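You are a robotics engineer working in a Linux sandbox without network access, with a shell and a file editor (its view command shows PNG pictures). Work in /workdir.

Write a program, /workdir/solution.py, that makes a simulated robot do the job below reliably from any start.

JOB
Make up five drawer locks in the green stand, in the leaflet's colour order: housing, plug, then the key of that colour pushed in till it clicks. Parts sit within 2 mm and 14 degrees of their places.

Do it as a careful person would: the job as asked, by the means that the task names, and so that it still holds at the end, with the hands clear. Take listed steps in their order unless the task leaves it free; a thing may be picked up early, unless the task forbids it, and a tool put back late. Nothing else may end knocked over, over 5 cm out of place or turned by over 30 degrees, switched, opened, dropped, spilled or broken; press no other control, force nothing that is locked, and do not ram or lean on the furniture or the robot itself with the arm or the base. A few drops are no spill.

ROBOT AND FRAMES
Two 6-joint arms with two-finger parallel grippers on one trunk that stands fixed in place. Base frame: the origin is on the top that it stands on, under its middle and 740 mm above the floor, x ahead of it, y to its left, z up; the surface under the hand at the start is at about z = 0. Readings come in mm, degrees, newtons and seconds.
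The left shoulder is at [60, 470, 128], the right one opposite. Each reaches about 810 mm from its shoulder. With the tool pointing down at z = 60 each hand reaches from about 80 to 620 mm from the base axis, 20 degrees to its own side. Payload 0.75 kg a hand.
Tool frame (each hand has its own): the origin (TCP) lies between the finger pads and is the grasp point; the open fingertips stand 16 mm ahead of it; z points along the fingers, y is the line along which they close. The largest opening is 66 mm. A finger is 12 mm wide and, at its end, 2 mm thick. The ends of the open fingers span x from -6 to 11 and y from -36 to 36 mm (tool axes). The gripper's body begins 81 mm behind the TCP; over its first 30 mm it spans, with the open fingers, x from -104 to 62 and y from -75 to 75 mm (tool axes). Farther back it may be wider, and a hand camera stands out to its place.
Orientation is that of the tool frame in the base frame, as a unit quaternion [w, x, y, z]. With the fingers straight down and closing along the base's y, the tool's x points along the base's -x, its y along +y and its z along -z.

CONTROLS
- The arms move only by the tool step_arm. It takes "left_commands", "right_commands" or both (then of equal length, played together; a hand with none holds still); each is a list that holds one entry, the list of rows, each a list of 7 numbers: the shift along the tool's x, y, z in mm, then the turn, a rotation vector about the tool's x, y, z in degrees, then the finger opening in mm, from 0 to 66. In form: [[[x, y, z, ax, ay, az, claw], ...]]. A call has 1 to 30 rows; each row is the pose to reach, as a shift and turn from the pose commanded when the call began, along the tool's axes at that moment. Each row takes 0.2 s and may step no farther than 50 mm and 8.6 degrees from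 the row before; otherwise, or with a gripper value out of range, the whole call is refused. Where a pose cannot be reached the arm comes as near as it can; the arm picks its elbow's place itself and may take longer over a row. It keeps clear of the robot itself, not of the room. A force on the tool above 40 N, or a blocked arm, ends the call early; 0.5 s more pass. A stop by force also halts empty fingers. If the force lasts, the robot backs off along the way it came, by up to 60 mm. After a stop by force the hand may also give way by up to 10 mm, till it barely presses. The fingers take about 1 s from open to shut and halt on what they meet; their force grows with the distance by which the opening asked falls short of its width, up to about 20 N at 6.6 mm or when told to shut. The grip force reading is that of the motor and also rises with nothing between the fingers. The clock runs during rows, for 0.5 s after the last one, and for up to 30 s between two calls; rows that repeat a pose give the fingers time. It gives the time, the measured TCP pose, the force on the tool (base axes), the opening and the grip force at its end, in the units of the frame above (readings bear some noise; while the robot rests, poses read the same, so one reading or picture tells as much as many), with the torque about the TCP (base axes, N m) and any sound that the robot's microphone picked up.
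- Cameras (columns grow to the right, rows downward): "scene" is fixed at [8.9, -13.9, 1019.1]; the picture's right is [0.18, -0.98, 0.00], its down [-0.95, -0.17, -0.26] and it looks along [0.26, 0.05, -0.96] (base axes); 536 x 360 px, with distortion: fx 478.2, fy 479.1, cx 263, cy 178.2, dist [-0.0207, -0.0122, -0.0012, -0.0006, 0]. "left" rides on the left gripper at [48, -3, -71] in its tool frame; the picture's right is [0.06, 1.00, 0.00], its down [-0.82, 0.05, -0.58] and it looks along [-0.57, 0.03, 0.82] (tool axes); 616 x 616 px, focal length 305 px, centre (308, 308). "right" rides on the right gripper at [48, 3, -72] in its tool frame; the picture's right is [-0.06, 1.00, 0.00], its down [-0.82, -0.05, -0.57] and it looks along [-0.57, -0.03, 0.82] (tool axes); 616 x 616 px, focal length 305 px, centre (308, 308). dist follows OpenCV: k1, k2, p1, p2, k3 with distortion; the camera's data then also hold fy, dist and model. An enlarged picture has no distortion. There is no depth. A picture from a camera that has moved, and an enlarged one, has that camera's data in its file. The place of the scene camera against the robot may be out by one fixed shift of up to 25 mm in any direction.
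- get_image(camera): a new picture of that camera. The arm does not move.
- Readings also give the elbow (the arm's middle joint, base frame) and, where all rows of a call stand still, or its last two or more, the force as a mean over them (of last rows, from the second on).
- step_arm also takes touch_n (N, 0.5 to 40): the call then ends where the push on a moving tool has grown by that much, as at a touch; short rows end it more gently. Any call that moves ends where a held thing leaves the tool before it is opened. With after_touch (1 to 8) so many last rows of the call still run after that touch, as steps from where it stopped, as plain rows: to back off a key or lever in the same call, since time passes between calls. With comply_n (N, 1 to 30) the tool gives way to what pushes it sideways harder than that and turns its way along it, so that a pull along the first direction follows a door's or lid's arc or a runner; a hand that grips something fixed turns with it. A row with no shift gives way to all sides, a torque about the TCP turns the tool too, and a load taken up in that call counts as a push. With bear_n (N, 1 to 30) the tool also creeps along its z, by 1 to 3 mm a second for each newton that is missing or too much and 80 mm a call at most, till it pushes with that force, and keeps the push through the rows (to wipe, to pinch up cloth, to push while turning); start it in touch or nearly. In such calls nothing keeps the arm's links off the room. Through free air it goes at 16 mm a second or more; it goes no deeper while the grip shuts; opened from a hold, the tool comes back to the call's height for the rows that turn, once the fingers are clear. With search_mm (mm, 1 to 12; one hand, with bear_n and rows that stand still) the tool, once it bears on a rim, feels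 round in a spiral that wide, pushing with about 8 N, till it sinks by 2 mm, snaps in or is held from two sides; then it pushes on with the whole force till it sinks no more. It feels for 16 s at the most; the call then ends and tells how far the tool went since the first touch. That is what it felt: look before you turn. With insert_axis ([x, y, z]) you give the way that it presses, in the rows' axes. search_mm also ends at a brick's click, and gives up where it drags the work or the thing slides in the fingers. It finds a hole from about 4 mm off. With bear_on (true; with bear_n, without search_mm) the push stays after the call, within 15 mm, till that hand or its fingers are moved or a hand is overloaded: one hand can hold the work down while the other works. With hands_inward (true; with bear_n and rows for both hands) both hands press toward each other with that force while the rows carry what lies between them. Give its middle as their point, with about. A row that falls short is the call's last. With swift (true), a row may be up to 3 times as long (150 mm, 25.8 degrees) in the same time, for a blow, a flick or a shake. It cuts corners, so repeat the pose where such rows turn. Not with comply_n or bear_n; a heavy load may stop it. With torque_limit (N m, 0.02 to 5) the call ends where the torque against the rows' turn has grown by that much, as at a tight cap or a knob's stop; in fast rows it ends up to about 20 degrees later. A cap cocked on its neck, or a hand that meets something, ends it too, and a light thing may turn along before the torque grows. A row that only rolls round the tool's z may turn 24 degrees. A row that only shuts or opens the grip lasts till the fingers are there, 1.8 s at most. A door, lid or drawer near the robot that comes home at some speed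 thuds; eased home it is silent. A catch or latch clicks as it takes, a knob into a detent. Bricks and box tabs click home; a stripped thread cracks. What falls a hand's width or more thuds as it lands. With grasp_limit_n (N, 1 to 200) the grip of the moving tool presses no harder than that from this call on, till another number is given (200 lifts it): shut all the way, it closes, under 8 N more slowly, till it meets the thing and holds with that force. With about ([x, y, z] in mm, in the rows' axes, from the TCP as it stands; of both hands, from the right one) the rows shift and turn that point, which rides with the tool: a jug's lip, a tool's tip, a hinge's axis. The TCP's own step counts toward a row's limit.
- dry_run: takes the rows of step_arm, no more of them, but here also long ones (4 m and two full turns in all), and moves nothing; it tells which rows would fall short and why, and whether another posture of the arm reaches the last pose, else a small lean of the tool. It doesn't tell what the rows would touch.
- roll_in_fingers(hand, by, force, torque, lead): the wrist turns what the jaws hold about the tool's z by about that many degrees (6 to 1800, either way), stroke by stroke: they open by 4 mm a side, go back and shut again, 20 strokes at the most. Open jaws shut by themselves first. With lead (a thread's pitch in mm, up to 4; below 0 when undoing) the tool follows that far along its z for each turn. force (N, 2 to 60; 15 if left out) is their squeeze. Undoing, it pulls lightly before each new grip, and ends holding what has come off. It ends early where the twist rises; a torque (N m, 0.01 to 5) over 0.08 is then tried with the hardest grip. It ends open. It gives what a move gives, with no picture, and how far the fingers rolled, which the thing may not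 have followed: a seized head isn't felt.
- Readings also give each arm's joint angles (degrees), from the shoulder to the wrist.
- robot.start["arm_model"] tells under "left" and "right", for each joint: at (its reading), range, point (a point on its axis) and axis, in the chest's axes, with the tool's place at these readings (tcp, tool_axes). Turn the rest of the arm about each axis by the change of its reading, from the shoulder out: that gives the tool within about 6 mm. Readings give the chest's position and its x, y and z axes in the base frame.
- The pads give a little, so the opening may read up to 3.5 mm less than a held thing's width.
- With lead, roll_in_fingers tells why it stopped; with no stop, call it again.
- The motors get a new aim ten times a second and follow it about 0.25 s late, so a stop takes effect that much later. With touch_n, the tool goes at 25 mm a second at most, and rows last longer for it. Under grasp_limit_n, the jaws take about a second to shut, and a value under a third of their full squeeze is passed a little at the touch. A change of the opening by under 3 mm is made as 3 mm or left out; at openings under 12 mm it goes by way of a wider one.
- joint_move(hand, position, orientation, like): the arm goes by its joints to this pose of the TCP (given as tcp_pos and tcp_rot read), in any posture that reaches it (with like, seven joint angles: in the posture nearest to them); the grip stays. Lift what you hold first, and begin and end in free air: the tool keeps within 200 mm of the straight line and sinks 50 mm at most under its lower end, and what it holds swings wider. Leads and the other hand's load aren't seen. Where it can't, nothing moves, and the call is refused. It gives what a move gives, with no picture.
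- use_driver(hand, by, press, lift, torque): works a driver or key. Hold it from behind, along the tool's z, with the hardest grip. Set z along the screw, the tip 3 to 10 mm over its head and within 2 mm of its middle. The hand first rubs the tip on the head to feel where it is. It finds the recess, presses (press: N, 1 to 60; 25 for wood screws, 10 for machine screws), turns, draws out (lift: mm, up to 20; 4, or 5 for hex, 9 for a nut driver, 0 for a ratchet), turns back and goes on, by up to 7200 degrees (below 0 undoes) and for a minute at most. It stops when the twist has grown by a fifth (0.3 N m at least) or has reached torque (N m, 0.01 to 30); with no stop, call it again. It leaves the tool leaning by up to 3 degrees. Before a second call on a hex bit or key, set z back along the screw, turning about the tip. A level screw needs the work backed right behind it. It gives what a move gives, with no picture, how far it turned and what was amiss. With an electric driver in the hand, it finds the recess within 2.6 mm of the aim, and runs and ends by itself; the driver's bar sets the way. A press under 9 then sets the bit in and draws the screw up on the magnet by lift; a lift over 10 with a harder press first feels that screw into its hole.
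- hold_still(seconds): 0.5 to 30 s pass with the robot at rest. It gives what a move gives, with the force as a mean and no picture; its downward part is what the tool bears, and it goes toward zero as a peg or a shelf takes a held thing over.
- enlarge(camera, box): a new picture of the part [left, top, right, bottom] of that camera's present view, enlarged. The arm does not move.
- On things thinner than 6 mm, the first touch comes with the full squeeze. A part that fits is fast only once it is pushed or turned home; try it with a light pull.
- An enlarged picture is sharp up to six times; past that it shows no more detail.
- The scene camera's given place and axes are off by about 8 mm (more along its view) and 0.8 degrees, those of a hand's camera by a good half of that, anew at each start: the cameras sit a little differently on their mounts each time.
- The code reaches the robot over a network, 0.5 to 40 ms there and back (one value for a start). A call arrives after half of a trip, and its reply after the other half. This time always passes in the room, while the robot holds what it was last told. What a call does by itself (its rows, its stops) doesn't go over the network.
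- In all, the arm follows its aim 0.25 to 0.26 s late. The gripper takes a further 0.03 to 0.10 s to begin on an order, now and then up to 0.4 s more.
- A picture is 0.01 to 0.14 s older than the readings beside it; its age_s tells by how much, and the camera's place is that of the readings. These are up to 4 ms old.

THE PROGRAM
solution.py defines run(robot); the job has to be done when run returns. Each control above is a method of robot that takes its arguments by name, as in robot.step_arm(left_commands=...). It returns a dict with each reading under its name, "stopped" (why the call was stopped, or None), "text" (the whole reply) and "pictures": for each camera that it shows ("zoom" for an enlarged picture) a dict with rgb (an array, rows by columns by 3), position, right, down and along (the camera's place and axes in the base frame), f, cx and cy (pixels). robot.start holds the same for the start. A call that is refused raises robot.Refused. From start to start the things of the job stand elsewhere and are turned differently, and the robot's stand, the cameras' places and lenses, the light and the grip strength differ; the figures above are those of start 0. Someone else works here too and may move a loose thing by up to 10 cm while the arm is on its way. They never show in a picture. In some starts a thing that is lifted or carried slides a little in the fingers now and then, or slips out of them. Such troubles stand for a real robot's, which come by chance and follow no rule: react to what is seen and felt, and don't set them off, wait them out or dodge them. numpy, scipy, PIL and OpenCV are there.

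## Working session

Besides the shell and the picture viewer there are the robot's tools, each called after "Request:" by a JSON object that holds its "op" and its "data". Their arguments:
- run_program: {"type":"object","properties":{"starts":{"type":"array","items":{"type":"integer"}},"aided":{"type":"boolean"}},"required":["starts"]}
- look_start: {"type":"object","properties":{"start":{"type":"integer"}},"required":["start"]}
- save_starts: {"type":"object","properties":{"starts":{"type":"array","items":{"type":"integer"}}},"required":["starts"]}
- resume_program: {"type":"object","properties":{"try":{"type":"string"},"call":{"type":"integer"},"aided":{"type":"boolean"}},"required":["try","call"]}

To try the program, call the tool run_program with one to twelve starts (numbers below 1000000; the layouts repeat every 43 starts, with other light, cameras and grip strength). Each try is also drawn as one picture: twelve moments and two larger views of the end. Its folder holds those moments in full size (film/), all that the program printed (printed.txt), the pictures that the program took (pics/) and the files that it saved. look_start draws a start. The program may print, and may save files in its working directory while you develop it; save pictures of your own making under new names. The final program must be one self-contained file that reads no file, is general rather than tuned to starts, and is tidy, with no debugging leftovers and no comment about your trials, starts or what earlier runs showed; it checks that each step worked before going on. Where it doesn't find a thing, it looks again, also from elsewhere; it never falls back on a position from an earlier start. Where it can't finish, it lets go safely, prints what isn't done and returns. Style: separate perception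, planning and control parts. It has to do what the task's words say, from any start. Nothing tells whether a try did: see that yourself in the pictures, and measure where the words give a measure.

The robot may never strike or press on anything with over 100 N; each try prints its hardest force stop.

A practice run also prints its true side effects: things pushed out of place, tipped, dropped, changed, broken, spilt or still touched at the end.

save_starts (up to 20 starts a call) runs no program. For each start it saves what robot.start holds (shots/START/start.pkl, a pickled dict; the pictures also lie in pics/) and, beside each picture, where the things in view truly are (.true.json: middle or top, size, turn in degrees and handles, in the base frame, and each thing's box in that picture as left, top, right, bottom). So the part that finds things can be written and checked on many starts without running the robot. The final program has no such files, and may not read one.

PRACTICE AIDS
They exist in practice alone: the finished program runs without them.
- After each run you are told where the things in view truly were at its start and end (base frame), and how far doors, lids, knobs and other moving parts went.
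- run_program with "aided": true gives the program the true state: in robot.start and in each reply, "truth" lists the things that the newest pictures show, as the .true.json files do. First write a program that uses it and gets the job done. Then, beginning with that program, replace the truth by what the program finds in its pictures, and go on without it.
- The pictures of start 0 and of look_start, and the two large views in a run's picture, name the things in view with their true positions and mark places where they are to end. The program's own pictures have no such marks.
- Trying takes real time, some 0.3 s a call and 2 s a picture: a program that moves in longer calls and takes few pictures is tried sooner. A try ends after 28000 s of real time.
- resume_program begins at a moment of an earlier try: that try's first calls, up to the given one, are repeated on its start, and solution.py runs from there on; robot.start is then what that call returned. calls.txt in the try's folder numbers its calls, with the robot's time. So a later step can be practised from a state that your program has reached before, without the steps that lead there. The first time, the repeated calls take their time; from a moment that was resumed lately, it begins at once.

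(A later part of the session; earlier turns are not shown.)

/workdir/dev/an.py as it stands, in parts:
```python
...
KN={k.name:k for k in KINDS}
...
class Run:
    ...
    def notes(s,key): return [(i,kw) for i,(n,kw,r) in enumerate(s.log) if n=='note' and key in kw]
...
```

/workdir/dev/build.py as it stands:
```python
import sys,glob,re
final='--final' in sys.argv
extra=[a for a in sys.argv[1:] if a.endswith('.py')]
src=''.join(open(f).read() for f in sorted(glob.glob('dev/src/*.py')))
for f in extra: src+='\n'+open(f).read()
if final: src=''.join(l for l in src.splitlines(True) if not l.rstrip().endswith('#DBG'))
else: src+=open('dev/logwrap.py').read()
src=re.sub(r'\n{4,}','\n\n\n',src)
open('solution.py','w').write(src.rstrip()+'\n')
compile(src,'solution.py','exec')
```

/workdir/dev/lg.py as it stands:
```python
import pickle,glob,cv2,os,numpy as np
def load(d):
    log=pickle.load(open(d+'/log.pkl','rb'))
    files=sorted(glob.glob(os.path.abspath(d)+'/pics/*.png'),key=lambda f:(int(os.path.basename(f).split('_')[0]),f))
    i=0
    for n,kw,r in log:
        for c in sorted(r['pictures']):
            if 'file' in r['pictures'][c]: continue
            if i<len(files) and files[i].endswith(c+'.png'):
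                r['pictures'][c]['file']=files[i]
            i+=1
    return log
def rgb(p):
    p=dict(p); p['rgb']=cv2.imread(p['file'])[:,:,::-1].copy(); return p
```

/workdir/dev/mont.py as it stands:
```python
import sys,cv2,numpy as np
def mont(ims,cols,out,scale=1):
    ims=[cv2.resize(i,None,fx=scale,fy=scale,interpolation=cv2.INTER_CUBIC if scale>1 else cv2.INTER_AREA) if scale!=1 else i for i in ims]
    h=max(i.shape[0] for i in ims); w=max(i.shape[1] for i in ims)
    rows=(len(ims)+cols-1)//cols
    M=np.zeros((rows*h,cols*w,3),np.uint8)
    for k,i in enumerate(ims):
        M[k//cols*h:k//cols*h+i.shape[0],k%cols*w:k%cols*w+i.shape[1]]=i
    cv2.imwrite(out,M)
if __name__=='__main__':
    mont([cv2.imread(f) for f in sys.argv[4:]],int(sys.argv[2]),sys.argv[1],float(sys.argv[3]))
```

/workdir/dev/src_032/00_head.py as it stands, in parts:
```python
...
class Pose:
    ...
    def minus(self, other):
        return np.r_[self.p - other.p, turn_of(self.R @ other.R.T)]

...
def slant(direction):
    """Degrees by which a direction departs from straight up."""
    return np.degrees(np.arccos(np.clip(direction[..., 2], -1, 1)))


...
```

```bash
cd /workdir && export OMP_NUM_THREADS=1 OPENBLAS_NUM_THREADS=1; python3 dev/build.py; cat dev/tools.py | head -30; cat > dev/t40.py <<'E'
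from an import *
rows=[]
for d in sorted(glob.glob('runs/03[0-3]_start*')):
    try: R=Run(d)
    except Exception as e: print(d,e); continue
    for i,kw in R.notes('held'):
        j=i
        while not (R.log[j][0]=='note' and 'cam' in R.log[j][1]): j-=1
        tool=R.log[j][1]['tool']; T=R.log[j-1][2].get('truth',[])
        kind=KN[kw['kind']]; p=tool*kw['held']; m=p(kind.middle)
        c=[(np.linalg.norm(m-t['centre']),k) for k,t in enumerate(T) if kind.name in t['name'] and 'holder' not in t['name']]
        if not c: continue
        dd,k=min(c); t=T[k]
        rows.append((d[5:],i,kind.name,round(float(slant(-kw['held'].R[:,2]))),round(kw['score'],2),round(float(slant(p.R[:,2])),1),t.get('tilt'),round(dd,1),(m-t['centre']).round(1),round(np.abs(kw['held'].minus(kw['guess'])).max(),1)))
pickle.dump(rows,open('dev/t40.pkl','wb'))
print(len(rows)); print(T[0])
for r in rows:
    if abs(r[5]-r[6])>4 or r[7]>4 or r[9]>5.5: print(*r)
E
python3 dev/t40.py
```

```text
import sys,glob,json,os; sys.path.insert(0,'/workdir/dev')
import lg
from mont import mont
for _f in sorted(glob.glob('/workdir/dev/src/*.py')): exec(compile(open(_f).read(),_f,'exec'))
from scipy.optimize import least_squares
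NOTES=[]
def note(**kw): NOTES.append(kw)
np.set_printoptions(suppress=True,precision=2,linewidth=170)
def vw(p): return View(lg.rgb(p))
def ldv(f):
    p=json.load(open(f[:-4]+'.json')); p['file']=f; return vw(p)
def draw(view,edges,im=None,col=(0,255,255),sc=1,gain=1.0):
    if im is None: im=cv2.resize(np.clip(view.rgb[:,:,::-1]*gain,0,255).astype(np.uint8),None,fx=sc,fy=sc,interpolation=cv2.INTER_CUBIC)
    if len(edges):
        uv=view.project(edges[:,:3])
        for p,ok in zip(uv,view.shows(uv)):
            if ok: cv2.circle(im,tuple(((p*sc-0.5)*16).astype(int)),14,col,-1,cv2.LINE_AA,4)
    return im
def shape_fit(items,model,par,free,reaches,slack=None,verbose=True):
    """items: list of dict(views=[(view,extra)],pose); model(par,eye,extra)->(edges,keepmask). Joint fit of poses and shape."""
    par=dict(par)
    for reach in reaches:
        n=len(free); H=np.eye(n)*1e-2; g=np.zeros(n); blocks=[]; tot=[]
        for it in items:
            pose=it['pose']; rows=[]
            for view,ex in it['views']:
                eye=pose.inv()(view.camera.p); e0,keep=model(par,eye,ex); e=placed(e0,pose)
                uv,nr=image_edges(view,e); keep=keep&view.shows(uv)
                if keep.sum()<3: continue
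                e,uv,nr=e[keep],uv[keep],nr[keep]
1544
{'name': 'drawer lock housing', 'centre': [315.0, 20.0, 35.0], 'size': [23.0, 23.0, 24.0], 'yaw': 89.0, 'tilt': 0, 'foot_top_z': [23.0, 47.0]}
030_start24 276 housing 49 0.72 85.2 85 6.8 [-6.7 -1.2  0.1] 3.5
030_start24 282 housing 49 0.71 0.6 1 6.1 [-6.  -0.1  1.1] 0.3
030_start24 339 housing 2 0.61 0.9 1 6.1 [-6.  -1.1  0.2] 0.9
030_start24 344 housing 2 0.74 1.2 1 6.5 [-6.2  0.7  1.8] 0.9
030_start24 353 housing 2 0.76 0.3 1 5.9 [-5.7  0.6  1.5] 0.3
030_start24 374 housing 9 0.74 9.3 10 5.9 [-5.5  0.8  1.9] 10.3
030_start24 399 housing 11 0.71 3.0 4 6.5 [-6.3  0.6  1.2] 2.7
030_start24 418 housing 14 0.72 3.3 3 5.7 [-5.5  0.3  1.6] 4.5
030_start24 443 housing 14 0.72 1.1 1 6.1 [-5.8  0.1  2. ] 0.4
030_start24 466 housing 14 0.74 0.7 1 5.7 [-5.3  0.6  1.8] 0.1
030_start24 487 housing 13 0.73 0.9 1 5.7 [-5.6  0.3  1.3] 1.6
030_start24 512 housing 13 0.77 1.2 2 6.3 [-6.  -0.2  2. ] 0.1
030_start24 576 housing 2 0.49 1.1 1 7.3 [-7.2  1.   0.7] 1.0
030_start24 581 housing 2 0.66 0.6 1 6.7 [-6.6 -0.3  0.7] 0.4
030_start24 590 housing 2 0.66 0.9 1 6.4 [-6.4 -0.2  0.1] 0.2
030_start24 652 housing 1 0.64 1.2 1 4.4 [-4.3  0.6  1.1] 1.0
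030_start24 657 housing 1 0.73 0.9 1 7.1 [-7.   0.5  1.1] 0.2
030_start24 662 housing 1 0.74 1.6 1 6.6 [-6.5  0.1  1.2] 0.2
030_start24 731 housing 1 0.66 1.3 1 6.2 [-6.1 -0.3  1.3] 0.2
030_start24 736 housing 1 0.72 0.7 1 7.2 [-7.1  0.4  0.8] 0.2
030_start24 749 housing 0 0.75 0.4 0 7.4 [-7.4  0.5  0.5] 0.1
030_start24 815 housing 1 0.6 1.1 1 6.4 [-6.2 -0.5  1.7] 0.7
030_start24 820 housing 1 0.72 0.5 1 7.4 [-7.2  0.8  1.5] 0.2
030_start24 833 housing 1 0.76 1.3 2 7.6 [-7.6 -0.2  0.5] 0.2
030_start24 900 plug 0 0.63 0.3 0 6.8 [-6.8  0.1  0.3] 0.5
030_start24 905 plug 0 0.74 0.5 0 4.5 [-4.3  0.8  0.7] 0.3
030_start24 916 plug 0 0.74 0.8 0 4.8 [-4.5  0.6  1.5] 0.2
030_start24 985 plug 11 0.66 3.6 4 7.0 [-6.9  0.8  0.4] 3.9
030_start24 990 plug 12 0.72 0.4 1 5.6 [-5.5  0.5 -0.5] 0.3
030_start24 999 plug 12 0.67 0.5 1 6.0 [-6.   0.4  0.2] 0.3
030_start24 1067 plug 9 0.55 0.3 1 5.7 [-5.6  1.1  0.7] 1.0
030_start24 1072 plug 10 0.57 0.4 0 5.8 [-5.7 -0.1  0.6] 0.5
030_start24 1083 plug 9 0.61 0.3 0 5.9 [-5.8  0.   0.8] 0.5
030_start24 1160 plug 10 0.7 4.7 5 5.2 [-4.9  0.6  1.7] 4.6
030_start24 1165 plug 10 0.75 0.3 1 6.3 [-6.3  0.2  0.5] 0.2
030_start24 1178 plug 10 0.76 1.1 1 6.9 [-6.9 -0.1  0. ] 0.2
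030_start24 1244 plug 2 0.6 0.8 1 7.0 [-6.9 -0.1 -0.6] 1.3
030_start24 1249 plug 1 0.55 1.5 1 6.4 [-6.3  1.2 -0.6] 0.4
030_start24 1307 plug 2 0.7 3.3 3 4.2 [-4.1  0.6  0. ] 3.2
030_start24 1312 plug 3 0.69 1.2 1 7.1 [-7.1  0.5  0.3] 0.5
030_start24 1325 plug 3 0.69 0.7 1 7.7 [-7.7 -0.1  0.4] 0.3
030_start24 1401 key 1 0.73 2.3 2 7.1 [-7.1 -0.4  0.2] 3.3
030_start24 1406 key 0 0.76 1.1 0 5.0 [-4.9  0.5 -0.3] 0.9
030_start24 1417 key 0 0.78 1.7 1 4.9 [-4.8  1.1  0.2] 0.1
030_start24 1511 key 0 0.65 1.1 1 7.1 [-7.   1.2 -0.1] 1.0
030_start24 1516 key 0 0.76 1.0 0 5.1 [-5.1  0.6  0.1] 0.5
030_start24 1525 key 0 0.77 1.1 0 4.7 [-4.7  0.   0.4] 0.1
030_start24 1550 key 3 0.72 5.4 4 5.5 [-5.5 -0.   0.3] 5.2
030_start24 1569 key 8 0.72 5.5 4 4.9 [-4.9  0.5  0.4] 5.0
030_start24 1662 key 1 0.65 1.7 1 7.3 [-7.3  0.3  0.5] 2.3
030_start24 1667 key 1 0.77 1.0 1 6.1 [-6.1 -0.6  0.7] 0.2
030_start24 1676 key 0 0.77 1.0 0 5.4 [-5.3 -0.1  0.4] 0.2
030_start24 1883 key 85 0.68 90.5 90 5.6 [-5.1  0.7  2.1] 2.0
030_start24 1888 key 85 0.72 89.2 89 5.0 [-5.  -0.6  0. ] 0.1
031_start11 283 housing 0 0.58 0.3 0 6.0 [-5.9 -1.1 -0. ] 3.3
031_start11 288 housing 0 0.69 1.2 1 6.2 [-6.1 -1.   0.4] 0.4
031_start11 299 housing 1 0.73 1.5 1 5.9 [-5.7 -1.3  0.2] 0.3
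031_start11 320 housing 0 0.71 0.6 1 5.6 [-5.6 -0.8  0.3] 0.2
031_start11 391 housing 1 0.61 0.9 0 6.6 [-6.6 -0.7 -0. ] 0.6
031_start11 396 housing 1 0.68 0.3 1 5.9 [-5.7 -1.1  0.9] 0.4
031_start11 407 housing 1 0.73 0.7 1 5.5 [-5.5 -0.5  0.4] 0.3
031_start11 430 housing 2 0.7 2.4 2 5.7 [-5.6 -0.7 -0.2] 1.7
031_start11 494 housing 1 0.65 0.5 0 5.6 [-5.6 -0.5  0.6] 0.3
031_start11 499 housing 1 0.69 0.6 1 5.1 [-4.9 -1.1  0.9] 0.4
031_start11 508 housing 1 0.7 0.5 1 4.8 [-4.8 -0.4  0.4] 0.3
031_start11 569 housing 20 0.64 0.7 1 5.3 [-5.  -1.5 -0.3] 0.4
031_start11 574 housing 21 0.68 0.3 0 4.7 [-4.7 -0.3  0.2] 0.1
031_start11 585 housing 20 0.72 0.6 1 4.1 [-4.1 -0.6 -0. ] 0.4
031_start11 641 housing 1 0.6 1.2 0 5.3 [-5.2 -1.1  0.2] 0.7
031_start11 646 housing 1 0.64 0.6 1 4.7 [-4.7 -0.3  0.2] 0.5
031_start11 659 housing 1 0.68 1.2 1 4.8 [-4.6 -1.3  0.3] 0.3
031_start11 723 plug 2 0.63 0.3 0 6.2 [-6.1 -0.4 -0.4] 1.0
031_start11 728 plug 2 0.64 0.9 1 5.5 [-5.4 -1.2 -0.1] 0.3
031_start11 739 plug 2 0.67 0.7 1 5.7 [-5.5 -1.4 -0.7] 0.3
031_start11 824 plug 2 0.68 2.1 2 7.0 [-6.9 -1.  -0.7] 2.2
031_start11 829 plug 2 0.66 1.1 1 5.1 [-5.  -1.  -0.4] 0.3
031_start11 838 plug 2 0.7 0.8 1 4.7 [-4.6 -1.2 -0.3] 0.3
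031_start11 903 plug 1 0.64 1.4 1 5.9 [-5.7 -1.6 -0.2] 1.0
031_start11 908 plug 1 0.6 0.4 0 4.3 [-4.2 -0.7 -0.7] 0.7
031_start11 917 plug 1 0.6 0.0 0 4.7 [-4.5 -0.9 -0.7] 0.6
031_start11 982 plug 9 0.73 0.8 0 6.9 [-6.9  0.1 -0.3] 0.6
031_start11 987 plug 10 0.71 0.9 1 4.7 [-4.5 -1.4 -0.6] 0.3
031_start11 996 plug 10 0.71 1.1 1 4.5 [-4.4 -0.6 -0.4] 0.2
031_start11 1086 plug 2 0.65 0.9 1 4.2 [-3.9 -1.2 -1. ] 0.4
031_start11 1262 key 0 0.7 0.9 2 4.5 [-4.2 -0.6 -1.5] 0.3
031_start12 1867 key 1 0.7 1.1 0 4.1 [ 2.5 -0.2 -3.2] 1.0
031_start14 365 housing 1 0.45 0.9 1 9.0 [ 8.4 -2.9  1.2] 0.5
031_start14 370 housing 0 0.7 1.5 1 9.9 [ 9.8 -1.8  0.4] 0.5
031_start14 379 housing 0 0.72 1.9 1 9.2 [ 9.  -1.6  0.7] 0.2
031_start14 446 housing 1 0.61 0.5 0 9.1 [ 9.1 -0.1  0.2] 0.6
031_start14 451 housing 1 0.67 1.1 1 11.3 [11.2 -1.8  0.1] 0.5
031_start14 460 housing 1 0.65 0.4 1 11.3 [11.1 -1.8 -0.2] 0.3
031_start14 530 housing 19 0.62 0.1 0 9.5 [ 9.4 -1.4 -0.2] 0.2
031_start14 535 housing 19 0.67 0.9 1 11.2 [10.9 -2.3 -0. ] 0.4
031_start14 544 housing 20 0.64 1.0 1 10.3 [10.2 -1.6 -0.3] 0.3
031_start14 563 housing 20 0.63 0.1 0 10.6 [10.5 -1.6 -0.5] 0.3
031_start14 629 housing 28 0.69 0.3 0 9.9 [ 9.8 -1.3  0.4] 0.2
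031_start14 634 housing 28 0.61 1.0 1 11.4 [11.2 -2.1 -0. ] 0.6
031_start14 645 housing 28 0.64 1.1 1 11.1 [11.  -1.  -0.3] 0.5
031_start14 723 housing 1 0.44 1.1 0 13.0 [12.5 -2.4  2.5] 0.4
031_start14 728 housing 1 0.64 1.1 1 10.9 [10.6 -2.3  1.1] 0.4
031_start14 739 housing 1 0.66 1.3 1 10.3 [10.  -2.2  0.3] 0.2
031_start14 808 plug 1 0.56 1.1 1 8.9 [ 8.9 -1.1  0.1] 1.1
031_start14 813 plug 1 0.58 1.2 1 10.2 [10.  -1.7 -0.5] 0.5
031_start14 822 plug 1 0.61 0.5 1 9.7 [ 9.5 -1.3 -1.3] 0.5
031_start14 893 plug 1 0.6 2.0 2 12.0 [11.8 -2.2  0.3] 1.1
031_start14 898 plug 1 0.61 1.4 1 11.9 [11.7 -2.2 -0.2] 0.6
031_start14 913 plug 1 0.65 1.2 1 11.3 [11.1 -2.3  0.1] 0.4
031_start14 985 plug 20 0.67 0.1 0 9.0 [ 9.  -0.9  0. ] 0.5
031_start14 990 plug 20 0.66 0.9 1 10.1 [10.  -1.5 -0.3] 0.6
031_start14 999 plug 20 0.63 1.1 1 10.8 [10.6 -2.2 -0.7] 0.1
031_start14 1064 plug 27 0.7 0.9 1 9.5 [ 9.2 -2.  -0.4] 0.8
031_start14 1069 plug 28 0.67 5.3 5 10.4 [10.3 -1.5 -0.4] 3.4
031_start14 1076 plug 28 0.67 1.5 2 10.9 [10.8 -1.5 -0.6] 2.9
031_start14 1144 plug 1 0.67 0.6 1 8.6 [ 8.3 -2.4 -0.1] 0.4
031_start14 1149 plug 1 0.55 0.6 1 9.7 [ 9.5 -1.8 -0.8] 0.2
031_start14 1201 plug 0 0.55 1.4 1 12.9 [12.8 -1.9  0.6] 0.7
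031_start14 1206 plug 0 0.59 1.1 1 11.2 [11. -2. -0.] 0.7
031_start14 1219 plug 0 0.61 1.3 1 10.7 [10.5 -1.9 -0.4] 0.2
031_start14 1681 key 10 0.72 1.3 0 12.1 [12.  -1.2 -1.5] 2.3
031_start14 1855 key 120 0.65 90.4 89 12.1 [11.9 -1.6  2. ] 2.7
031_start14 1860 key 120 0.67 89.5 88 12.8 [12.2  0.2  3.6] 0.3
031_start14 1905 key 47 0.61 91.2 90 10.2 [ 9.7 -3.3  0.4] 0.6
031_start14 1910 key 48 0.59 0.5 2 9.9 [ 9.6 -2.4  0.1] 2.2
031_start14 1921 key 48 0.57 0.7 2 10.3 [10.  -2.7 -0.4] 0.4
031_start14 2006 key 0 0.71 1.5 1 10.9 [10.8 -1.4 -0. ] 2.1
031_start14 2011 key 0 0.66 1.4 1 13.0 [13.  -1.2 -0.5] 1.5
031_start14 2020 key 0 0.68 1.2 1 12.6 [12.5 -1.7 -0.6] 0.2
031_start14 2100 key 1 0.68 1.4 2 11.8 [11.5 -2.4 -0. ] 1.9
031_start14 2105 key 1 0.66 0.6 1 11.7 [11.4 -2.5  1.3] 0.2
031_start14 2116 key 1 0.71 2.9 2 12.1 [11.7 -2.5  1.2] 0.3
031_start14 2190 key 1 0.78 2.5 2 11.5 [11.2 -1.1 -2.3] 1.2
031_start14 2195 key 1 0.71 0.3 1 12.6 [12.4 -1.5 -1.6] 0.2
031_start14 2208 key 1 0.7 2.5 2 11.9 [11.7 -1.7 -1.5] 0.2
031_start14 2296 key 2 0.72 4.9 4 11.9 [11.6 -1.  -2.5] 1.4
031_start14 2301 key 3 0.59 0.2 1 11.8 [11.6 -0.8 -1.8] 0.4
031_start14 2308 key 3 0.65 1.8 0 12.0 [11.7 -1.4 -2.1] 0.5
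031_start15 370 housing 1 0.75 0.5 1 4.1 [-3.6 -1.9 -0.1] 0.1
031_start15 437 housing 1 0.66 1.7 1 4.2 [-3.4 -2.4 -0.4] 1.2
031_start15 605 housing 2 0.62 1.2 0 4.3 [-3.6 -2.2  0.7] 1.3
031_start15 783 plug 0 0.67 0.7 1 4.1 [-3.7 -1.4 -0.8] 0.1
031_start15 846 plug 11 0.74 0.4 1 4.4 [-4.1 -1.5 -0.5] 0.2
031_start15 857 plug 11 0.69 1.8 2 4.4 [-4.1 -1.6 -0.5] 0.4
031_start15 916 plug 2 0.58 0.6 0 4.2 [-3.  -2.8 -1.2] 0.7
031_start15 1004 plug 36 0.63 1.3 0 4.2 [-3.7 -1.6 -0.9] 0.3
031_start15 1013 plug 36 0.65 0.5 1 4.8 [-4.3 -1.8 -1. ] 0.2
031_start15 1103 key 2 0.76 1.2 0 4.3 [-2.2 -2.6 -2.6] 1.1
031_start15 1112 key 2 0.74 0.9 1 4.3 [-2.6 -2.4 -2.4] 0.1
031_start15 1199 key 1 0.71 1.6 1 4.3 [-2.7 -2.5 -2.3] 0.3
031_start15 1317 key 0 0.69 0.4 1 4.3 [-2.8 -3.1 -0.9] 0.3
031_start16 1133 key 48 0.63 1.2 1 4.1 [3.4 2.3 0.4] 8.2
031_start18 347 housing 2 0.59 0.4 0 4.8 [-4.7 -0.3  1.3] 1.1
031_start18 352 housing 1 0.7 1.0 0 6.7 [-6.7  0.8  0.2] 1.2
031_start18 363 housing 1 0.72 1.3 0 6.5 [-6.5 -0.1  0.2] 0.2
031_start18 388 housing 3 0.63 1.3 2 7.0 [-7.   0.1  0.3] 2.6
031_start18 455 housing 1 0.58 0.6 0 6.2 [-6.1 -0.   0.9] 1.0
031_start18 460 housing 1 0.7 1.1 1 6.9 [-6.8  0.4  0.9] 0.3
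031_start18 475 housing 1 0.66 1.4 1 7.3 [-7.2 -0.1  0.5] 0.3
031_start18 490 housing 1 0.69 2.3 2 7.3 [-7.3 -0.   0.1] 0.2
031_start18 565 housing 0 0.6 1.0 1 7.4 [-6.9 -1.2  2.3] 1.5
031_start18 570 housing 0 0.7 1.2 1 6.3 [-6.2 -0.2  1.1] 0.3
031_start18 587 housing 0 0.73 0.9 1 7.0 [-6.9  0.5 -0.1] 0.1
031_start18 656 housing 10 0.54 0.1 0 7.5 [-7.5  0.7  0.1] 0.6
031_start18 661 housing 10 0.65 0.2 0 5.4 [-5.4  0.  -0. ] 0.5
031_start18 672 housing 10 0.64 0.3 0 5.7 [-5.7 -0.5  0. ] 0.2
031_start18 693 housing 15 0.6 4.7 5 5.5 [-5.4 -0.6 -0.4] 4.8
031_start18 765 housing 1 0.55 0.5 0 6.1 [-6.1 -0.7  0.4] 0.5
031_start18 770 housing 1 0.66 0.9 2 5.3 [-5.3  0.1  0. ] 0.2
031_start18 1122 housing 69 0.65 85.0 85 4.4 [-4.4  0.5 -0.3] 0.6
031_start18 1127 housing 69 0.66 81.4 82 7.9 [-7.8 -0.3  0.9] 0.2
031_start18 1180 housing 42 0.69 85.4 85 6.3 [-6.1  1.6 -0.4] 0.7
031_start18 1185 housing 42 0.69 0.3 0 7.1 [-7.   0.9 -0. ] 0.2
031_start18 1235 housing 1 0.56 0.8 0 6.1 [-6.  -0.3  0.8] 0.6
031_start18 1240 housing 0 0.69 0.8 0 6.4 [-6.4  0.4 -0.2] 0.5
031_start18 1253 housing 0 0.7 0.6 1 6.2 [-6.2  0.3 -0.3] 0.2
031_start18 1324 plug 3 0.64 1.8 2 4.8 [-4.7 -0.1  0.9] 1.8
031_start18 1329 plug 3 0.62 1.3 1 6.7 [-6.6  0.6 -0.8] 0.5
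031_start18 1338 plug 3 0.62 1.3 1 5.9 [-5.8 -0.2 -0.5] 0.5
031_start18 1415 plug 3 0.7 2.1 2 4.6 [-4.6 -0.3  0.5] 2.8
031_start18 1420 plug 3 0.57 1.1 1 7.0 [-7.   0.3 -0.9] 0.1
031_start18 1431 plug 3 0.61 1.2 1 7.0 [-6.9  0.5 -1.2] 0.3
031_start18 1499 plug 10 0.62 1.4 1 7.2 [-7.1  0.8  0.2] 0.4
031_start18 1506 plug 10 0.63 0.9 1 6.6 [-6.6  0.3 -0.4] 0.7
031_start18 1582 plug 1 0.61 1.8 1 6.7 [-6.7  0.3 -0.6] 0.9
031_start18 1587 plug 1 0.66 0.5 1 5.6 [-5.6 -0.1 -0.6] 0.3
031_start18 1596 plug 1 0.63 1.6 2 5.7 [-5.7  0.2 -0.2] 0.2
031_start18 1656 plug 1 0.66 1.4 1 6.1 [-6.   0.6 -0.8] 1.0
031_start18 1661 plug 1 0.65 0.8 1 5.2 [-5.2  0.1  0. ] 0.2
031_start18 1674 plug 1 0.66 1.7 1 5.6 [-5.6 -0.1 -0.6] 0.2
031_start18 1738 key 1 0.78 1.1 0 5.6 [-5.4  0.6 -1.4] 1.8
031_start18 1743 key 0 0.73 0.7 0 6.8 [-6.8  0.2 -0.5] 1.0
031_start18 1756 key 1 0.74 0.6 0 6.9 [-6.7 -0.1 -1.3] 0.1
031_start18 1827 key 1 0.67 1.0 0 5.4 [-5.1  0.5 -1.7] 2.1
031_start18 1832 key 1 0.69 0.9 0 6.5 [-6.5  0.  -0.4] 0.6
031_start18 1843 key 1 0.7 1.5 1 6.5 [-6.4  0.1 -1.3] 0.8
031_start18 2033 key 1 0.72 0.7 0 5.4 [-5.4 -0.2  0. ] 0.7
031_start18 2038 key 1 0.72 1.0 1 6.8 [-6.7 -0.9  0.9] 0.5
031_start18 2049 key 1 0.66 1.2 1 6.5 [-6.4 -1.   0. ] 0.6
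031_start18 2115 key 3 0.81 1.0 1 6.2 [-5.8  0.6 -2.1] 0.8
031_start18 2120 key 3 0.73 0.8 0 6.7 [-6.4  0.1 -2. ] 0.3
031_start18 2129 key 3 0.74 0.7 0 6.1 [-5.9  0.2 -1.5] 0.1
031_start18 2146 key 7 0.7 8.2 7 6.5 [-6.3 -0.1 -1.9] 6.9
031_start18 2222 key 2 0.7 0.9 0 5.5 [-4.9  1.3 -2. ] 1.4
031_start18 2227 key 2 0.68 0.9 0 5.7 [-5.5  0.4 -1.5] 0.8
031_start18 2238 key 2 0.64 1.3 1 6.1 [-5.7  0.2 -2.1] 1.0
031_start3 276 housing 2 0.53 0.4 0 6.7 [ 0.3 -6.6 -1.1] 0.3
031_start3 281 housing 2 0.55 1.7 2 6.3 [-5.5 -2.8  0.9] 0.2
031_start3 336 housing 1 0.56 0.8 0 5.2 [-4.7 -2.2  0.8] 0.7
031_start3 341 housing 1 0.71 0.9 0 6.8 [-4.9 -4.8  0.2] 9.4
031_start3 347 housing 1 0.69 0.5 1 6.4 [-5.2 -3.7  0.4] 0.2
031_start3 358 housing 1 0.73 0.6 2 6.9 [-5.  -4.8  0.6] 0.2
031_start3 425 housing 2 0.6 0.9 1 6.9 [-3.6 -5.9 -0.6] 0.5
031_start3 430 housing 2 0.67 1.0 1 6.6 [-4.9 -4.3  0.2] 0.2
031_start3 443 housing 2 0.66 0.7 0 7.3 [-5.2 -5.1  0.8] 0.2
031_start3 504 housing 10 0.65 0.5 0 8.4 [-4.8 -3.   6.2] 1.1
031_start3 509 housing 10 0.79 2.6 2 9.3 [-7.9 -4.5 -1.9] 1.0
031_start3 566 housing 1 0.55 0.6 0 9.0 [-7.3 -4.8 -2. ] 0.9
031_start3 571 housing 1 0.72 0.6 1 7.1 [-6.  -3.6  1.1] 0.8
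031_start3 584 housing 1 0.74 1.2 0 7.6 [-6.7 -3.5  1.2] 0.2
031_start3 649 housing 20 0.75 1.0 0 7.1 [-5.5 -4.3  1.2] 0.4
< truncated lines 253-598 >
...] 0.6
033_start39 1516 key 1 0.69 1.8 2 8.6 [-8.4 -1.5  0.9] 2.3
033_start39 1521 key 1 0.67 1.1 1 8.4 [-8.1 -1.5  1. ] 0.2
033_start39 1532 key 1 0.68 1.3 1 8.2 [-8.2 -0.9  0.4] 0.1
033_start39 1553 key 0 0.73 1.4 1 8.4 [-8.2 -1.4  0.7] 0.1
033_start39 1572 key 1 0.71 2.4 2 8.4 [-8.3 -0.6  0.8] 1.0
033_start39 1644 key 1 0.82 0.5 0 8.3 [-8.3  0.1 -0.4] 1.5
033_start39 1649 key 1 0.67 1.8 1 7.8 [-7.5  0.2 -1.9] 0.5
033_start39 1658 key 1 0.72 1.7 2 8.4 [-8.2 -0.  -1.9] 0.5
033_start39 1727 key 1 0.57 1.3 0 8.7 [-8.4 -2.2 -0.7] 0.6
033_start39 1732 key 1 0.64 0.8 0 8.0 [-7.8 -0.6 -1.2] 0.4
033_start39 1743 key 1 0.63 0.8 1 8.0 [-7.9 -0.  -1.3] 0.4
033_start40 277 housing 2 0.58 1.8 1 5.6 [-5.2 -0.8  1.9] 2.0
033_start40 282 housing 2 0.7 1.2 0 4.7 [-4.4 -1.3  1.1] 1.2
033_start40 291 housing 2 0.7 0.4 1 4.2 [-3.8 -1.7  0.6] 0.2
033_start40 349 housing 2 0.61 0.9 1 4.6 [-4.3 -1.1  1.1] 1.2
033_start40 363 housing 2 0.65 0.4 1 4.2 [-3.7 -1.9  0.7] 0.2
033_start40 787 plug 2 0.62 1.7 1 4.8 [-4.5 -0.9  1.4] 1.7
033_start40 792 plug 2 0.63 0.7 1 4.1 [-3.9 -1.2 -0.4] 0.3
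033_start40 875 plug 3 0.64 2.4 2 5.4 [-5.2 -1.3  0.8] 2.8
033_start40 949 plug 19 0.74 0.7 0 4.5 [-4.   0.1  2. ] 0.5
033_start40 1034 plug 28 0.7 1.0 1 4.8 [-4.6 -1.3  0.7] 0.8
033_start40 1597 key 1 0.73 1.5 1 4.3 [-4.   0.4 -1.5] 1.6
033_start41 857 plug 1 0.54 0.2 0 4.1 [ 2.8 -2.9 -0.8] 1.0
033_start42 267 housing 2 0.6 0.4 1 4.7 [4.2 2.1 0.7] 0.5
033_start42 272 housing 1 0.69 1.3 1 5.6 [5.1 2.3 0.2] 0.4
033_start42 283 housing 1 0.72 2.0 1 5.6 [ 5.   2.5 -0. ] 0.2
033_start42 298 housing 1 0.72 0.2 2 5.7 [5.3 1.9 0.5] 0.2
033_start42 366 housing 1 0.59 0.2 0 6.3 [5.7 2.8 0.3] 0.6
033_start42 371 housing 1 0.69 0.6 1 6.1 [5.5 2.6 0.1] 0.3
033_start42 382 housing 1 0.73 0.3 1 5.9 [5.2 2.7 0.7] 0.2
033_start42 455 housing 0 0.64 0.6 0 7.4 [ 5.5  4.9 -0.7] 0.3
033_start42 460 housing 0 0.69 0.4 1 6.3 [5.7 2.7 0.4] 0.2
033_start42 471 housing 0 0.68 0.8 1 7.0 [6.5 2.5 0.3] 0.2
033_start42 538 housing 1 0.56 1.3 1 5.8 [ 5.4 -0.5 -2. ] 1.5
033_start42 543 housing 1 0.66 1.0 1 6.5 [5.9 2.8 0.4] 0.3
033_start42 550 housing 1 0.71 1.5 1 6.4 [ 5.8  2.8 -0.3] 0.1
033_start42 613 housing 20 0.68 0.3 0 5.7 [ 5.1  1.4 -2.2] 0.3
033_start42 618 housing 20 0.7 0.2 0 7.2 [ 6.8  2.2 -0.2] 0.2
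033_start42 631 housing 20 0.72 1.3 1 7.1 [6.9 1.5 0.1] 0.2
033_start42 691 plug 1 0.65 1.7 2 6.2 [ 5.6  2.6 -0.9] 0.8
033_start42 696 plug 1 0.67 0.3 1 5.9 [ 5.3  2.4 -1. ] 0.4
033_start42 709 plug 1 0.68 0.4 1 6.7 [ 6.   2.8 -1.3] 0.4
033_start42 775 plug 2 0.7 1.9 2 6.4 [ 4.9  3.9 -1.3] 1.8
033_start42 780 plug 3 0.63 0.7 1 7.0 [ 6.3  2.7 -1.1] 0.4
033_start42 787 plug 2 0.66 0.5 1 7.0 [ 6.2  3.  -0.9] 0.5
033_start42 860 plug 3 0.68 1.4 1 6.9 [ 6.6  2.2 -0.2] 0.3
033_start42 869 plug 3 0.67 1.9 2 7.1 [ 6.5  2.8 -0.2] 0.4
033_start42 937 plug 11 0.72 4.2 4 6.2 [ 5.5  2.5 -1. ] 3.9
033_start42 942 plug 11 0.72 0.5 1 8.3 [ 7.6  3.4 -0.7] 0.3
033_start42 953 plug 11 0.73 0.3 1 7.9 [ 7.3  3.1 -0.6] 0.2
033_start42 1026 plug 10 0.66 1.0 1 6.1 [ 4.7  3.8 -1.2] 0.6
033_start42 1031 plug 10 0.67 1.5 2 6.7 [ 6.1  2.4 -1.4] 0.4
033_start42 1050 plug 10 0.68 0.5 1 7.0 [ 6.8  1.7 -0.2] 0.2
033_start42 1133 key 11 0.73 1.7 1 9.3 [9.  2.4 0.4] 1.0
033_start42 1138 key 11 0.69 1.6 0 5.5 [ 4.1  2.1 -3. ] 0.5
033_start42 1147 key 12 0.74 1.5 0 5.7 [ 4.2  2.3 -3.1] 0.3
033_start42 1223 key 30 0.64 2.2 1 11.3 [10.8  3.2  0. ] 2.2
033_start42 1229 key 30 0.7 0.4 1 6.4 [ 5.9  1.4 -2. ] 0.3
033_start42 1238 key 30 0.74 3.2 2 5.9 [ 5.5  0.8 -1.8] 0.6
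033_start42 1318 key 3 0.69 1.8 1 9.9 [9.7 1.4 1.2] 0.6
033_start42 1323 key 3 0.7 1.3 0 5.2 [ 5.   0.6 -1.3] 0.7
033_start42 1334 key 3 0.62 1.8 2 5.2 [ 5.1  0.8 -1. ] 0.2
033_start42 1412 key 2 0.72 1.2 0 8.8 [ 8.4  2.4 -0.3] 1.8
033_start42 1417 key 2 0.76 0.7 1 5.7 [ 5.1  2.1 -1.6] 0.2
033_start42 1428 key 2 0.78 1.8 2 6.9 [ 6.5  1.7 -1.8] 0.4
033_start42 1453 key 4 0.74 4.6 3 7.1 [ 6.1  2.6 -2.4] 3.1
033_start42 1532 key 1 0.69 1.2 1 10.0 [9.9 1.8 0.1] 1.7
033_start42 1537 key 1 0.72 0.7 1 6.7 [ 6.3  1.9 -1.2] 0.7
033_start42 1548 key 1 0.75 1.3 1 7.5 [ 7.   2.4 -1.4] 0.3
033_start43 822 housing 20 0.7 0.4 1 4.5 [ 4.3 -1.3  0.4] 0.3
033_start43 837 housing 20 0.64 0.2 1 4.6 [ 4.2 -1.7 -0.6] 0.3
033_start43 911 housing 1 0.6 0.9 0 4.7 [ 4.4 -1.3 -1. ] 0.6
033_start43 950 housing 7 0.75 6.7 7 3.1 [ 2.5 -1.8 -0.1] 6.8
033_start43 1114 plug 0 0.59 0.8 1 4.1 [ 4.  -0.9 -0.6] 0.3
033_start43 1125 plug 0 0.6 1.3 1 4.3 [ 3.9 -1.4 -1.4] 0.1
033_start43 1193 plug 10 0.72 0.4 0 4.5 [ 4.  -1.9 -0.2] 0.8
033_start43 1198 plug 10 0.76 0.2 1 4.2 [ 4.  -1.3 -0.6] 0.3
033_start43 1213 plug 10 0.72 0.7 1 4.2 [ 3.7 -1.9 -0.5] 0.2
033_start43 1349 plug 1 0.66 0.7 1 4.8 [ 4.2 -1.1 -2. ] 0.6
033_start43 1442 plug 1 0.57 1.0 1 4.5 [ 3.1 -3.3 -0.1] 0.3
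033_start43 1502 plug 3 0.73 2.0 2 5.5 [ 4.8 -0.1 -2.7] 1.8
033_start43 1599 key 1 0.76 1.4 0 4.9 [ 4.4 -0.1 -2.3] 0.6
033_start43 1608 key 1 0.77 0.4 1 4.3 [ 3.4 -1.1 -2.4] 0.3
033_start43 1703 key 1 0.75 0.3 1 4.3 [ 4.  -0.7 -1.5] 0.2
033_start44 297 housing 1 0.65 0.7 1 6.3 [-4.1  4.7  1.3] 1.1
033_start44 555 housing 1 0.6 0.7 0 5.7 [-4.1  3.9  0.8] 0.6
033_start44 741 housing 9 0.76 1.4 1 4.2 [ 2.9  3.1 -0. ] 0.4
033_start44 911 plug 1 0.71 1.0 1 7.1 [-5.5  4.5  0.1] 0.6
033_start44 999 plug 2 0.62 1.2 1 4.6 [0.9 4.4 0.6] 1.3
033_start44 1191 plug 10 0.73 0.7 1 4.4 [ 3.   3.1 -1. ] 8.7
033_start44 1197 plug 10 0.72 0.7 1 4.2 [ 2.3  3.3 -1.3] 0.2
033_start44 1208 plug 10 0.7 0.6 1 4.4 [ 2.7  3.2 -1.5] 0.1
033_start44 1304 key 19 0.69 2.1 2 4.3 [ 4.1  1.4 -0.4] 4.3
033_start44 1397 key 11 0.77 1.1 1 4.5 [4.2 0.6 1.5] 1.9
033_start44 1492 key 1 0.73 1.4 2 4.4 [4.2 1.4 0. ] 0.3
033_start44 1586 key 2 0.81 0.4 1 4.3 [ 3.3  2.4 -1.2] 0.8
033_start44 1685 key 1 0.77 1.3 1 5.1 [ 4.7  1.3 -1.3] 0.9
033_start47 1394 key 156 0.62 171.4 156 11.6 [ 5.3 -8.3 -6.1] 32.0
033_start49 499 housing 2 0.45 0.7 0 7.0 [-6.3  3.1  0.1] 0.4
033_start49 504 housing 2 0.72 0.9 2 7.4 [4.7 5.7 1. ] 0.4
033_start49 513 housing 1 0.72 0.9 1 7.7 [4.9 5.9 0.6] 0.2
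033_start49 582 housing 91 0.7 84.9 85 6.4 [-2.   6.1 -0.5] 3.5
033_start49 587 housing 91 0.71 83.2 83 7.3 [5.4 4.8 0.7] 0.1
033_start49 635 housing 43 0.75 85.0 85 7.4 [6.5 3.  2. ] 1.4
033_start49 641 housing 43 0.75 0.4 1 11.2 [10.5  3.8  1. ] 0.1
033_start49 688 housing 2 0.54 0.4 0 11.2 [10.9  2.2  1.6] 1.2
033_start49 693 housing 1 0.69 1.6 1 8.4 [5.9 5.7 1.4] 1.2
033_start49 706 housing 1 0.72 0.3 1 7.9 [5.6 5.6 1.1] 0.1
033_start49 775 housing 0 0.61 0.2 1 5.8 [ 3.3  4.8 -0.3] 0.3
033_start49 780 housing 0 0.72 0.8 1 9.6 [7.7 5.5 1.6] 0.3
033_start49 789 housing 0 0.73 0.8 1 9.1 [7.2 5.3 1.9] 0.1
033_start49 854 housing 1 0.61 0.5 0 10.8 [8.  7.2 1.2] 1.3
033_start49 859 housing 1 0.7 1.2 1 9.6 [8.  5.  1.9] 1.2
033_start49 866 housing 1 0.71 1.3 1 9.7 [8.4 4.5 1.9] 0.5
033_start49 920 housing 1 0.53 0.5 0 10.0 [7.  6.6 2.5] 0.6
033_start49 925 housing 1 0.69 0.8 1 9.1 [6.4 6.4 1.2] 0.3
033_start49 932 housing 1 0.71 1.9 1 9.7 [7.5 6.1 0.7] 0.1
033_start49 1001 plug 1 0.64 1.0 1 6.3 [-4.2  4.2 -2. ] 1.2
033_start49 1006 plug 1 0.68 1.5 1 8.2 [5.1 6.4 0.3] 0.7
033_start49 1017 plug 1 0.67 0.5 1 7.5 [ 4.8  5.8 -0.2] 0.2
033_start49 1090 plug 1 0.68 1.9 2 6.9 [3.9 5.7 0.4] 1.1
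033_start49 1096 plug 2 0.61 0.7 1 8.7 [ 6.3  6.  -0.4] 0.7
033_start49 1107 plug 1 0.63 0.7 1 8.9 [6.4 6.1 0.2] 0.2
033_start49 1183 plug 41 0.76 1.0 1 7.4 [6.1 3.9 1.7] 0.5
033_start49 1230 plug 1 0.69 1.4 1 6.7 [ 5.1  4.2 -0.9] 1.5
033_start49 1235 plug 2 0.63 0.9 1 9.7 [8.1 5.2 0.9] 0.2
033_start49 1246 plug 2 0.64 1.1 1 9.2 [7.3 5.6 0.8] 0.4
033_start49 1321 plug 1 0.65 0.2 1 5.7 [-4.8  2.5 -1.7] 0.6
033_start49 1326 plug 1 0.62 1.7 1 10.7 [9.5 4.8 0.3] 0.4
033_start49 1335 plug 1 0.61 1.7 1 10.5 [9.3 4.9 0.4] 0.1
033_start49 1408 plug 2 0.64 2.0 2 7.9 [ 3.3  7.1 -0.9] 2.2
033_start49 1413 plug 2 0.69 0.2 0 11.1 [10.3  3.8  1.5] 0.3
033_start49 1422 plug 2 0.68 1.1 1 11.5 [10.7  4.1  1.2] 0.1
033_start49 1515 key 19 0.72 0.8 1 8.1 [ 5.2  6.1 -0.5] 1.3
033_start49 1520 key 20 0.71 1.2 1 12.5 [8.  9.6 0.1] 0.5
033_start49 1529 key 20 0.72 0.9 1 11.8 [ 8.1  8.6 -0.2] 0.1
033_start49 1622 key 9 0.7 1.4 0 7.1 [3.4 6.2 0.1] 1.0
033_start49 1627 key 9 0.75 1.6 0 12.2 [8.6 8.6 0.4] 0.2
033_start49 1636 key 9 0.73 0.8 2 11.3 [8.4 7.5 0.1] 0.2
033_start49 1721 key 2 0.64 0.3 1 8.4 [5.7 6.1 0.9] 9.3
033_start49 1726 key 2 0.72 1.0 0 11.6 [8.5 7.6 2.2] 0.2
033_start49 1735 key 1 0.73 1.5 1 10.8 [7.9 7.3 0.2] 1.6
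033_start49 1819 key 1 0.78 2.2 2 9.2 [ 6.3  6.7 -0.2] 1.0
033_start49 1824 key 4 0.77 4.4 4 11.2 [ 8.3  7.6 -0.8] 4.3
033_start49 1833 key 4 0.77 1.7 2 10.2 [ 7.4  7.  -0.1] 0.6
033_start49 1906 key 1 0.72 1.7 1 9.0 [ 5.3  7.2 -0.9] 2.3
033_start49 1911 key 1 0.71 1.2 1 10.2 [ 6.9  7.3 -1.9] 0.2
033_start49 1920 key 0 0.73 0.8 1 10.3 [ 7.7  6.8 -0.6] 0.9
033_start51 257 housing 0 0.42 0.9 1 6.0 [-1.7  5.7  0.8] 1.0
033_start51 262 housing 1 0.68 0.9 1 4.6 [1.2 4.4 0.2] 0.7
033_start51 271 housing 1 0.71 1.3 1 4.1 [ 1.2  3.9 -0.2] 0.1
033_start51 292 housing 1 0.71 0.4 1 4.5 [ 0.7  4.4 -0.1] 0.1
033_start51 311 housing 7 0.63 7.2 7 4.0 [ 1.   3.9 -0. ] 7.9
033_start51 401 housing 1 0.63 1.0 0 4.2 [ 1.3  4.  -0.1] 0.3
033_start51 473 housing 19 0.66 0.3 0 5.5 [1.3 5.1 1.5] 0.5
033_start51 478 housing 19 0.73 0.5 1 4.4 [ 2.5  3.6 -0.5] 0.3
033_start51 489 housing 19 0.67 0.5 1 4.6 [ 2.8  3.7 -0.4] 0.3
033_start51 559 housing 2 0.51 0.7 0 4.7 [-0.1  4.7  0.6] 1.1
033_start51 564 housing 2 0.63 0.9 1 4.3 [2.4 3.5 0.3] 0.5
033_start51 577 housing 2 0.66 0.7 1 4.2 [2.7 3.1 0.5] 0.3
033_start51 649 housing 1 0.58 0.2 0 4.8 [1.4 4.6 0.6] 0.4
033_start51 654 housing 1 0.62 0.4 0 5.2 [3.  4.3 0.6] 0.4
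033_start51 661 housing 1 0.67 1.1 1 5.9 [3.5 4.6 0.9] 0.4
033_start51 813 plug 41 0.7 0.8 0 4.7 [ 3.7  2.6 -1.3] 0.8
033_start51 860 plug 1 0.61 0.2 1 4.9 [ 4.1  2.6 -0.6] 0.9
033_start51 865 plug 1 0.65 1.1 1 4.2 [ 1.2  3.7 -1.6] 0.7
033_start51 876 plug 1 0.67 1.6 1 4.2 [ 1.9  3.6 -0.9] 0.2
033_start51 954 plug 1 0.61 0.8 0 4.6 [ 2.   4.1 -0.3] 0.9
033_start51 1045 plug 3 0.6 0.4 0 5.1 [ 2.6  4.2 -1.3] 0.4
033_start51 1054 plug 3 0.63 0.8 0 4.3 [ 2.3  3.5 -0.7] 0.2
033_start51 1117 plug 34 0.64 1.2 1 4.6 [ 3.6  2.9 -0.2] 1.3
033_start51 1128 plug 34 0.63 1.0 0 4.7 [ 3.8  2.8 -0.3] 0.3
033_start51 1212 key 1 0.83 1.2 1 5.9 [ 4.4  3.9 -0.3] 1.7
033_start51 1315 key 5 0.7 3.1 3 6.2 [ 5.5  2.6 -0.8] 4.4
033_start51 1320 key 5 0.71 1.0 0 5.3 [ 1.   4.8 -1.8] 0.6
033_start51 1327 key 5 0.75 0.9 1 5.0 [ 0.9  4.7 -1.3] 0.4
033_start51 1415 key 1 0.75 0.7 0 6.2 [4.7 4.  0.8] 2.1
033_start51 1420 key 1 0.75 0.7 0 4.5 [2.1 4.  0.6] 0.5
033_start51 1429 key 1 0.73 0.6 1 4.7 [ 1.5  4.4 -0.4] 0.2
033_start51 1506 key 2 0.78 1.3 1 6.2 [ 4.2  4.4 -1.3] 1.3
033_start51 1511 key 2 0.77 1.1 1 5.7 [ 1.8  5.1 -1.6] 0.2
033_start51 1520 key 2 0.74 0.5 1 5.6 [ 2.8  4.8 -1.2] 0.3
033_start51 1590 key 1 0.74 0.8 0 6.7 [ 5.1  4.3 -0.7] 0.9
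033_start51 1595 key 1 0.71 1.0 0 5.4 [ 3.   4.4 -1.2] 0.4
033_start51 1604 key 1 0.74 0.6 1 5.6 [ 3.   4.5 -1.1] 0.2
033_start56 299 housing 1 0.65 0.7 0 5.8 [ 4.9 -2.9  1.1] 0.5
033_start56 701 plug 0 0.62 1.4 1 6.2 [ 5.8 -2.1  0.3] 1.0
033_start56 786 plug 2 0.68 0.6 1 5.3 [ 5.  -1.9  0.3] 0.4
033_start56 791 plug 1 0.67 1.6 1 2.6 [ 0.6 -2.1 -1.5] 5.6
033_start56 941 plug 10 0.66 1.1 1 4.1 [ 3.8 -1.5 -0.1] 1.3
033_start56 1025 plug 19 0.68 0.4 0 5.3 [ 3.  -4.4 -0.2] 0.4
033_start56 1370 key 6 0.61 3.5 3 4.7 [ 0.1 -3.9 -2.7] 3.9
033_start56 1660 key 58 0.62 13.6 14 4.1 [ 0.2 -3.7  1.7] 14.2
033_start56 1691 key 69 0.58 9.6 1 2.4 [ 0.4 -2.2  0.8] 10.7
033_start56 1724 key 70 0.6 0.6 12 2.7 [ 0.1 -2.6  0.4] 1.8
033_start56 1763 key 82 0.59 12.2 1 3.4 [-0.3 -2.8  1.9] 12.5
033_start56 1786 key 85 0.64 3.7 12 5.2 [ 0.2 -4.9  1.5] 3.2
033_start56 1805 key 84 0.64 1.7 14 4.9 [-0.2 -4.7  1.3] 1.0
033_start56 1818 key 85 0.65 2.0 13 5.5 [ 0.6 -5.4  1. ] 0.9
033_start56 1847 key 85 0.63 2.5 16 4.8 [-0.6 -4.7  1. ] 0.8
033_start56 2478 key 2 0.55 1.7 0 4.1 [ 0.4 -3.2 -2.6] 1.9
033_start67 281 housing 48 0.69 85.2 85 6.8 [-6.6 -0.7  1.3] 0.6
033_start67 339 housing 2 0.56 0.5 0 5.4 [-5.4  0.1 -0. ] 1.4
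033_start67 344 housing 0 0.68 1.6 1 5.4 [-5.1  1.3  0.9] 1.4
033_start67 353 housing 0 0.71 1.5 1 5.7 [-5.5  1.6  0.3] 0.1
033_start67 418 housing 1 0.48 0.7 0 6.6 [-6.4  1.5  0.8] 0.4
033_start67 423 housing 0 0.66 0.5 1 6.4 [-6.2  1.4  0.7] 0.5
033_start67 432 housing 0 0.66 0.6 1 5.9 [-5.8  1.   0.5] 0.1
033_start67 494 housing 1 0.57 1.1 0 4.3 [-4.3  0.3  0.2] 0.6
033_start67 499 housing 1 0.64 0.7 1 5.7 [-5.5  1.6  0.5] 0.3
033_start67 506 housing 1 0.69 0.8 0 5.6 [-5.6  0.8 -0.2] 0.2
033_start67 563 housing 1 0.56 1.4 1 6.1 [-5.9  1.6  0.5] 0.4
033_start67 568 housing 1 0.61 0.6 1 5.9 [-5.8  1.1  0.3] 0.4
033_start67 581 housing 1 0.65 0.8 1 5.6 [-5.5  1.3  0.3] 0.3
033_start67 650 housing 1 0.48 1.5 1 6.0 [-5.8  0.9  1.2] 0.8
033_start67 655 housing 1 0.63 0.9 1 6.7 [-6.6  0.6  0.8] 0.7
033_start67 666 housing 1 0.66 0.5 1 6.1 [-6.   1.   0.6] 0.2
033_start67 729 plug 2 0.53 1.5 1 5.4 [-5.2  1.4 -0.2] 1.5
033_start67 734 plug 2 0.58 0.7 1 5.3 [-5.2  0.3 -0.5] 0.3
033_start67 743 plug 2 0.61 0.4 1 5.3 [-5.2  0.9 -0.7] 0.1
033_start67 810 plug 5 0.67 0.8 1 5.4 [-5.2  1.3  0.1] 0.5
033_start67 815 plug 5 0.68 0.4 1 5.9 [-5.7  1.2 -0.2] 0.3
033_start67 826 plug 5 0.68 0.5 1 5.4 [-5.2  1.2 -0.9] 0.1
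033_start67 891 plug 9 0.57 0.7 1 4.3 [-4.2  0.9 -0.1] 1.0
033_start67 896 plug 9 0.55 0.7 1 4.3 [-4.1  1.1  0.3] 0.6
033_start67 905 plug 9 0.59 0.4 0 5.3 [-5.1  1.2  0.7] 0.7
033_start67 974 plug 10 0.61 1.0 1 5.6 [-5.4  0.7  0.9] 0.6
033_start67 979 plug 10 0.67 0.5 1 5.5 [-5.4  0.9 -0.6] 0.5
033_start67 992 plug 10 0.65 0.5 1 5.0 [-4.9  1.1 -0.4] 0.1
033_start67 1060 plug 1 0.6 1.1 1 6.0 [-6.   0.7  0.3] 1.0
033_start67 1065 plug 1 0.56 1.6 2 5.2 [-5.1  1.1 -0.7] 0.5
033_start67 1121 plug 1 0.59 1.3 1 5.1 [-4.7  1.5 -1.1] 0.8
033_start67 1126 plug 1 0.58 0.9 1 6.1 [-6.   1.2 -0.2] 0.3
033_start67 1139 plug 1 0.62 1.0 1 6.2 [-6.1  0.7 -0.5] 0.4
033_start67 1221 key 1 0.6 1.3 0 6.0 [-5.9  0.8 -1.1] 1.4
033_start67 1226 key 1 0.67 0.7 1 5.6 [-5.1  1.6 -1.5] 0.1
033_start67 1237 key 1 0.68 1.8 3 5.7 [-5.2  1.4 -1.7] 0.1
033_start67 1262 key 1 0.67 0.8 2 5.4 [-5.   1.5 -1.7] 0.2
033_start67 1347 key 1 0.62 1.1 0 6.4 [-6.3  1.  -0.7] 1.3
033_start67 1352 key 0 0.64 0.9 1 5.4 [-4.9  1.3 -1.8] 0.5
033_start67 1363 key 0 0.71 2.6 3 5.5 [-5.1  1.4 -1.3] 0.2
033_start67 1441 key 1 0.65 0.7 0 6.4 [-6.3  0.6  0.5] 0.7
033_start67 1446 key 1 0.63 0.5 1 5.6 [-5.5  0.4  1.2] 0.7
033_start67 1457 key 1 0.7 0.3 1 6.3 [-6.2  0.5  1. ] 0.2
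033_start67 1539 key 2 0.7 1.3 0 6.0 [-5.9  1.2 -0.8] 1.7
033_start67 1544 key 2 0.66 0.5 1 6.1 [-5.8  0.7 -1.9] 0.3
033_start67 1551 key 2 0.68 2.2 1 6.4 [-5.7  1.7 -2.4] 0.2
033_start67 1622 key 0 0.61 1.7 1 6.9 [-6.5  1.9 -0.9] 1.4
033_start67 1627 key 1 0.6 0.7 1 6.4 [-5.9  0.9 -2.4] 0.5
033_start67 1640 key 0 0.59 1.3 1 6.2 [-5.5  1.8 -2.3] 0.2
```

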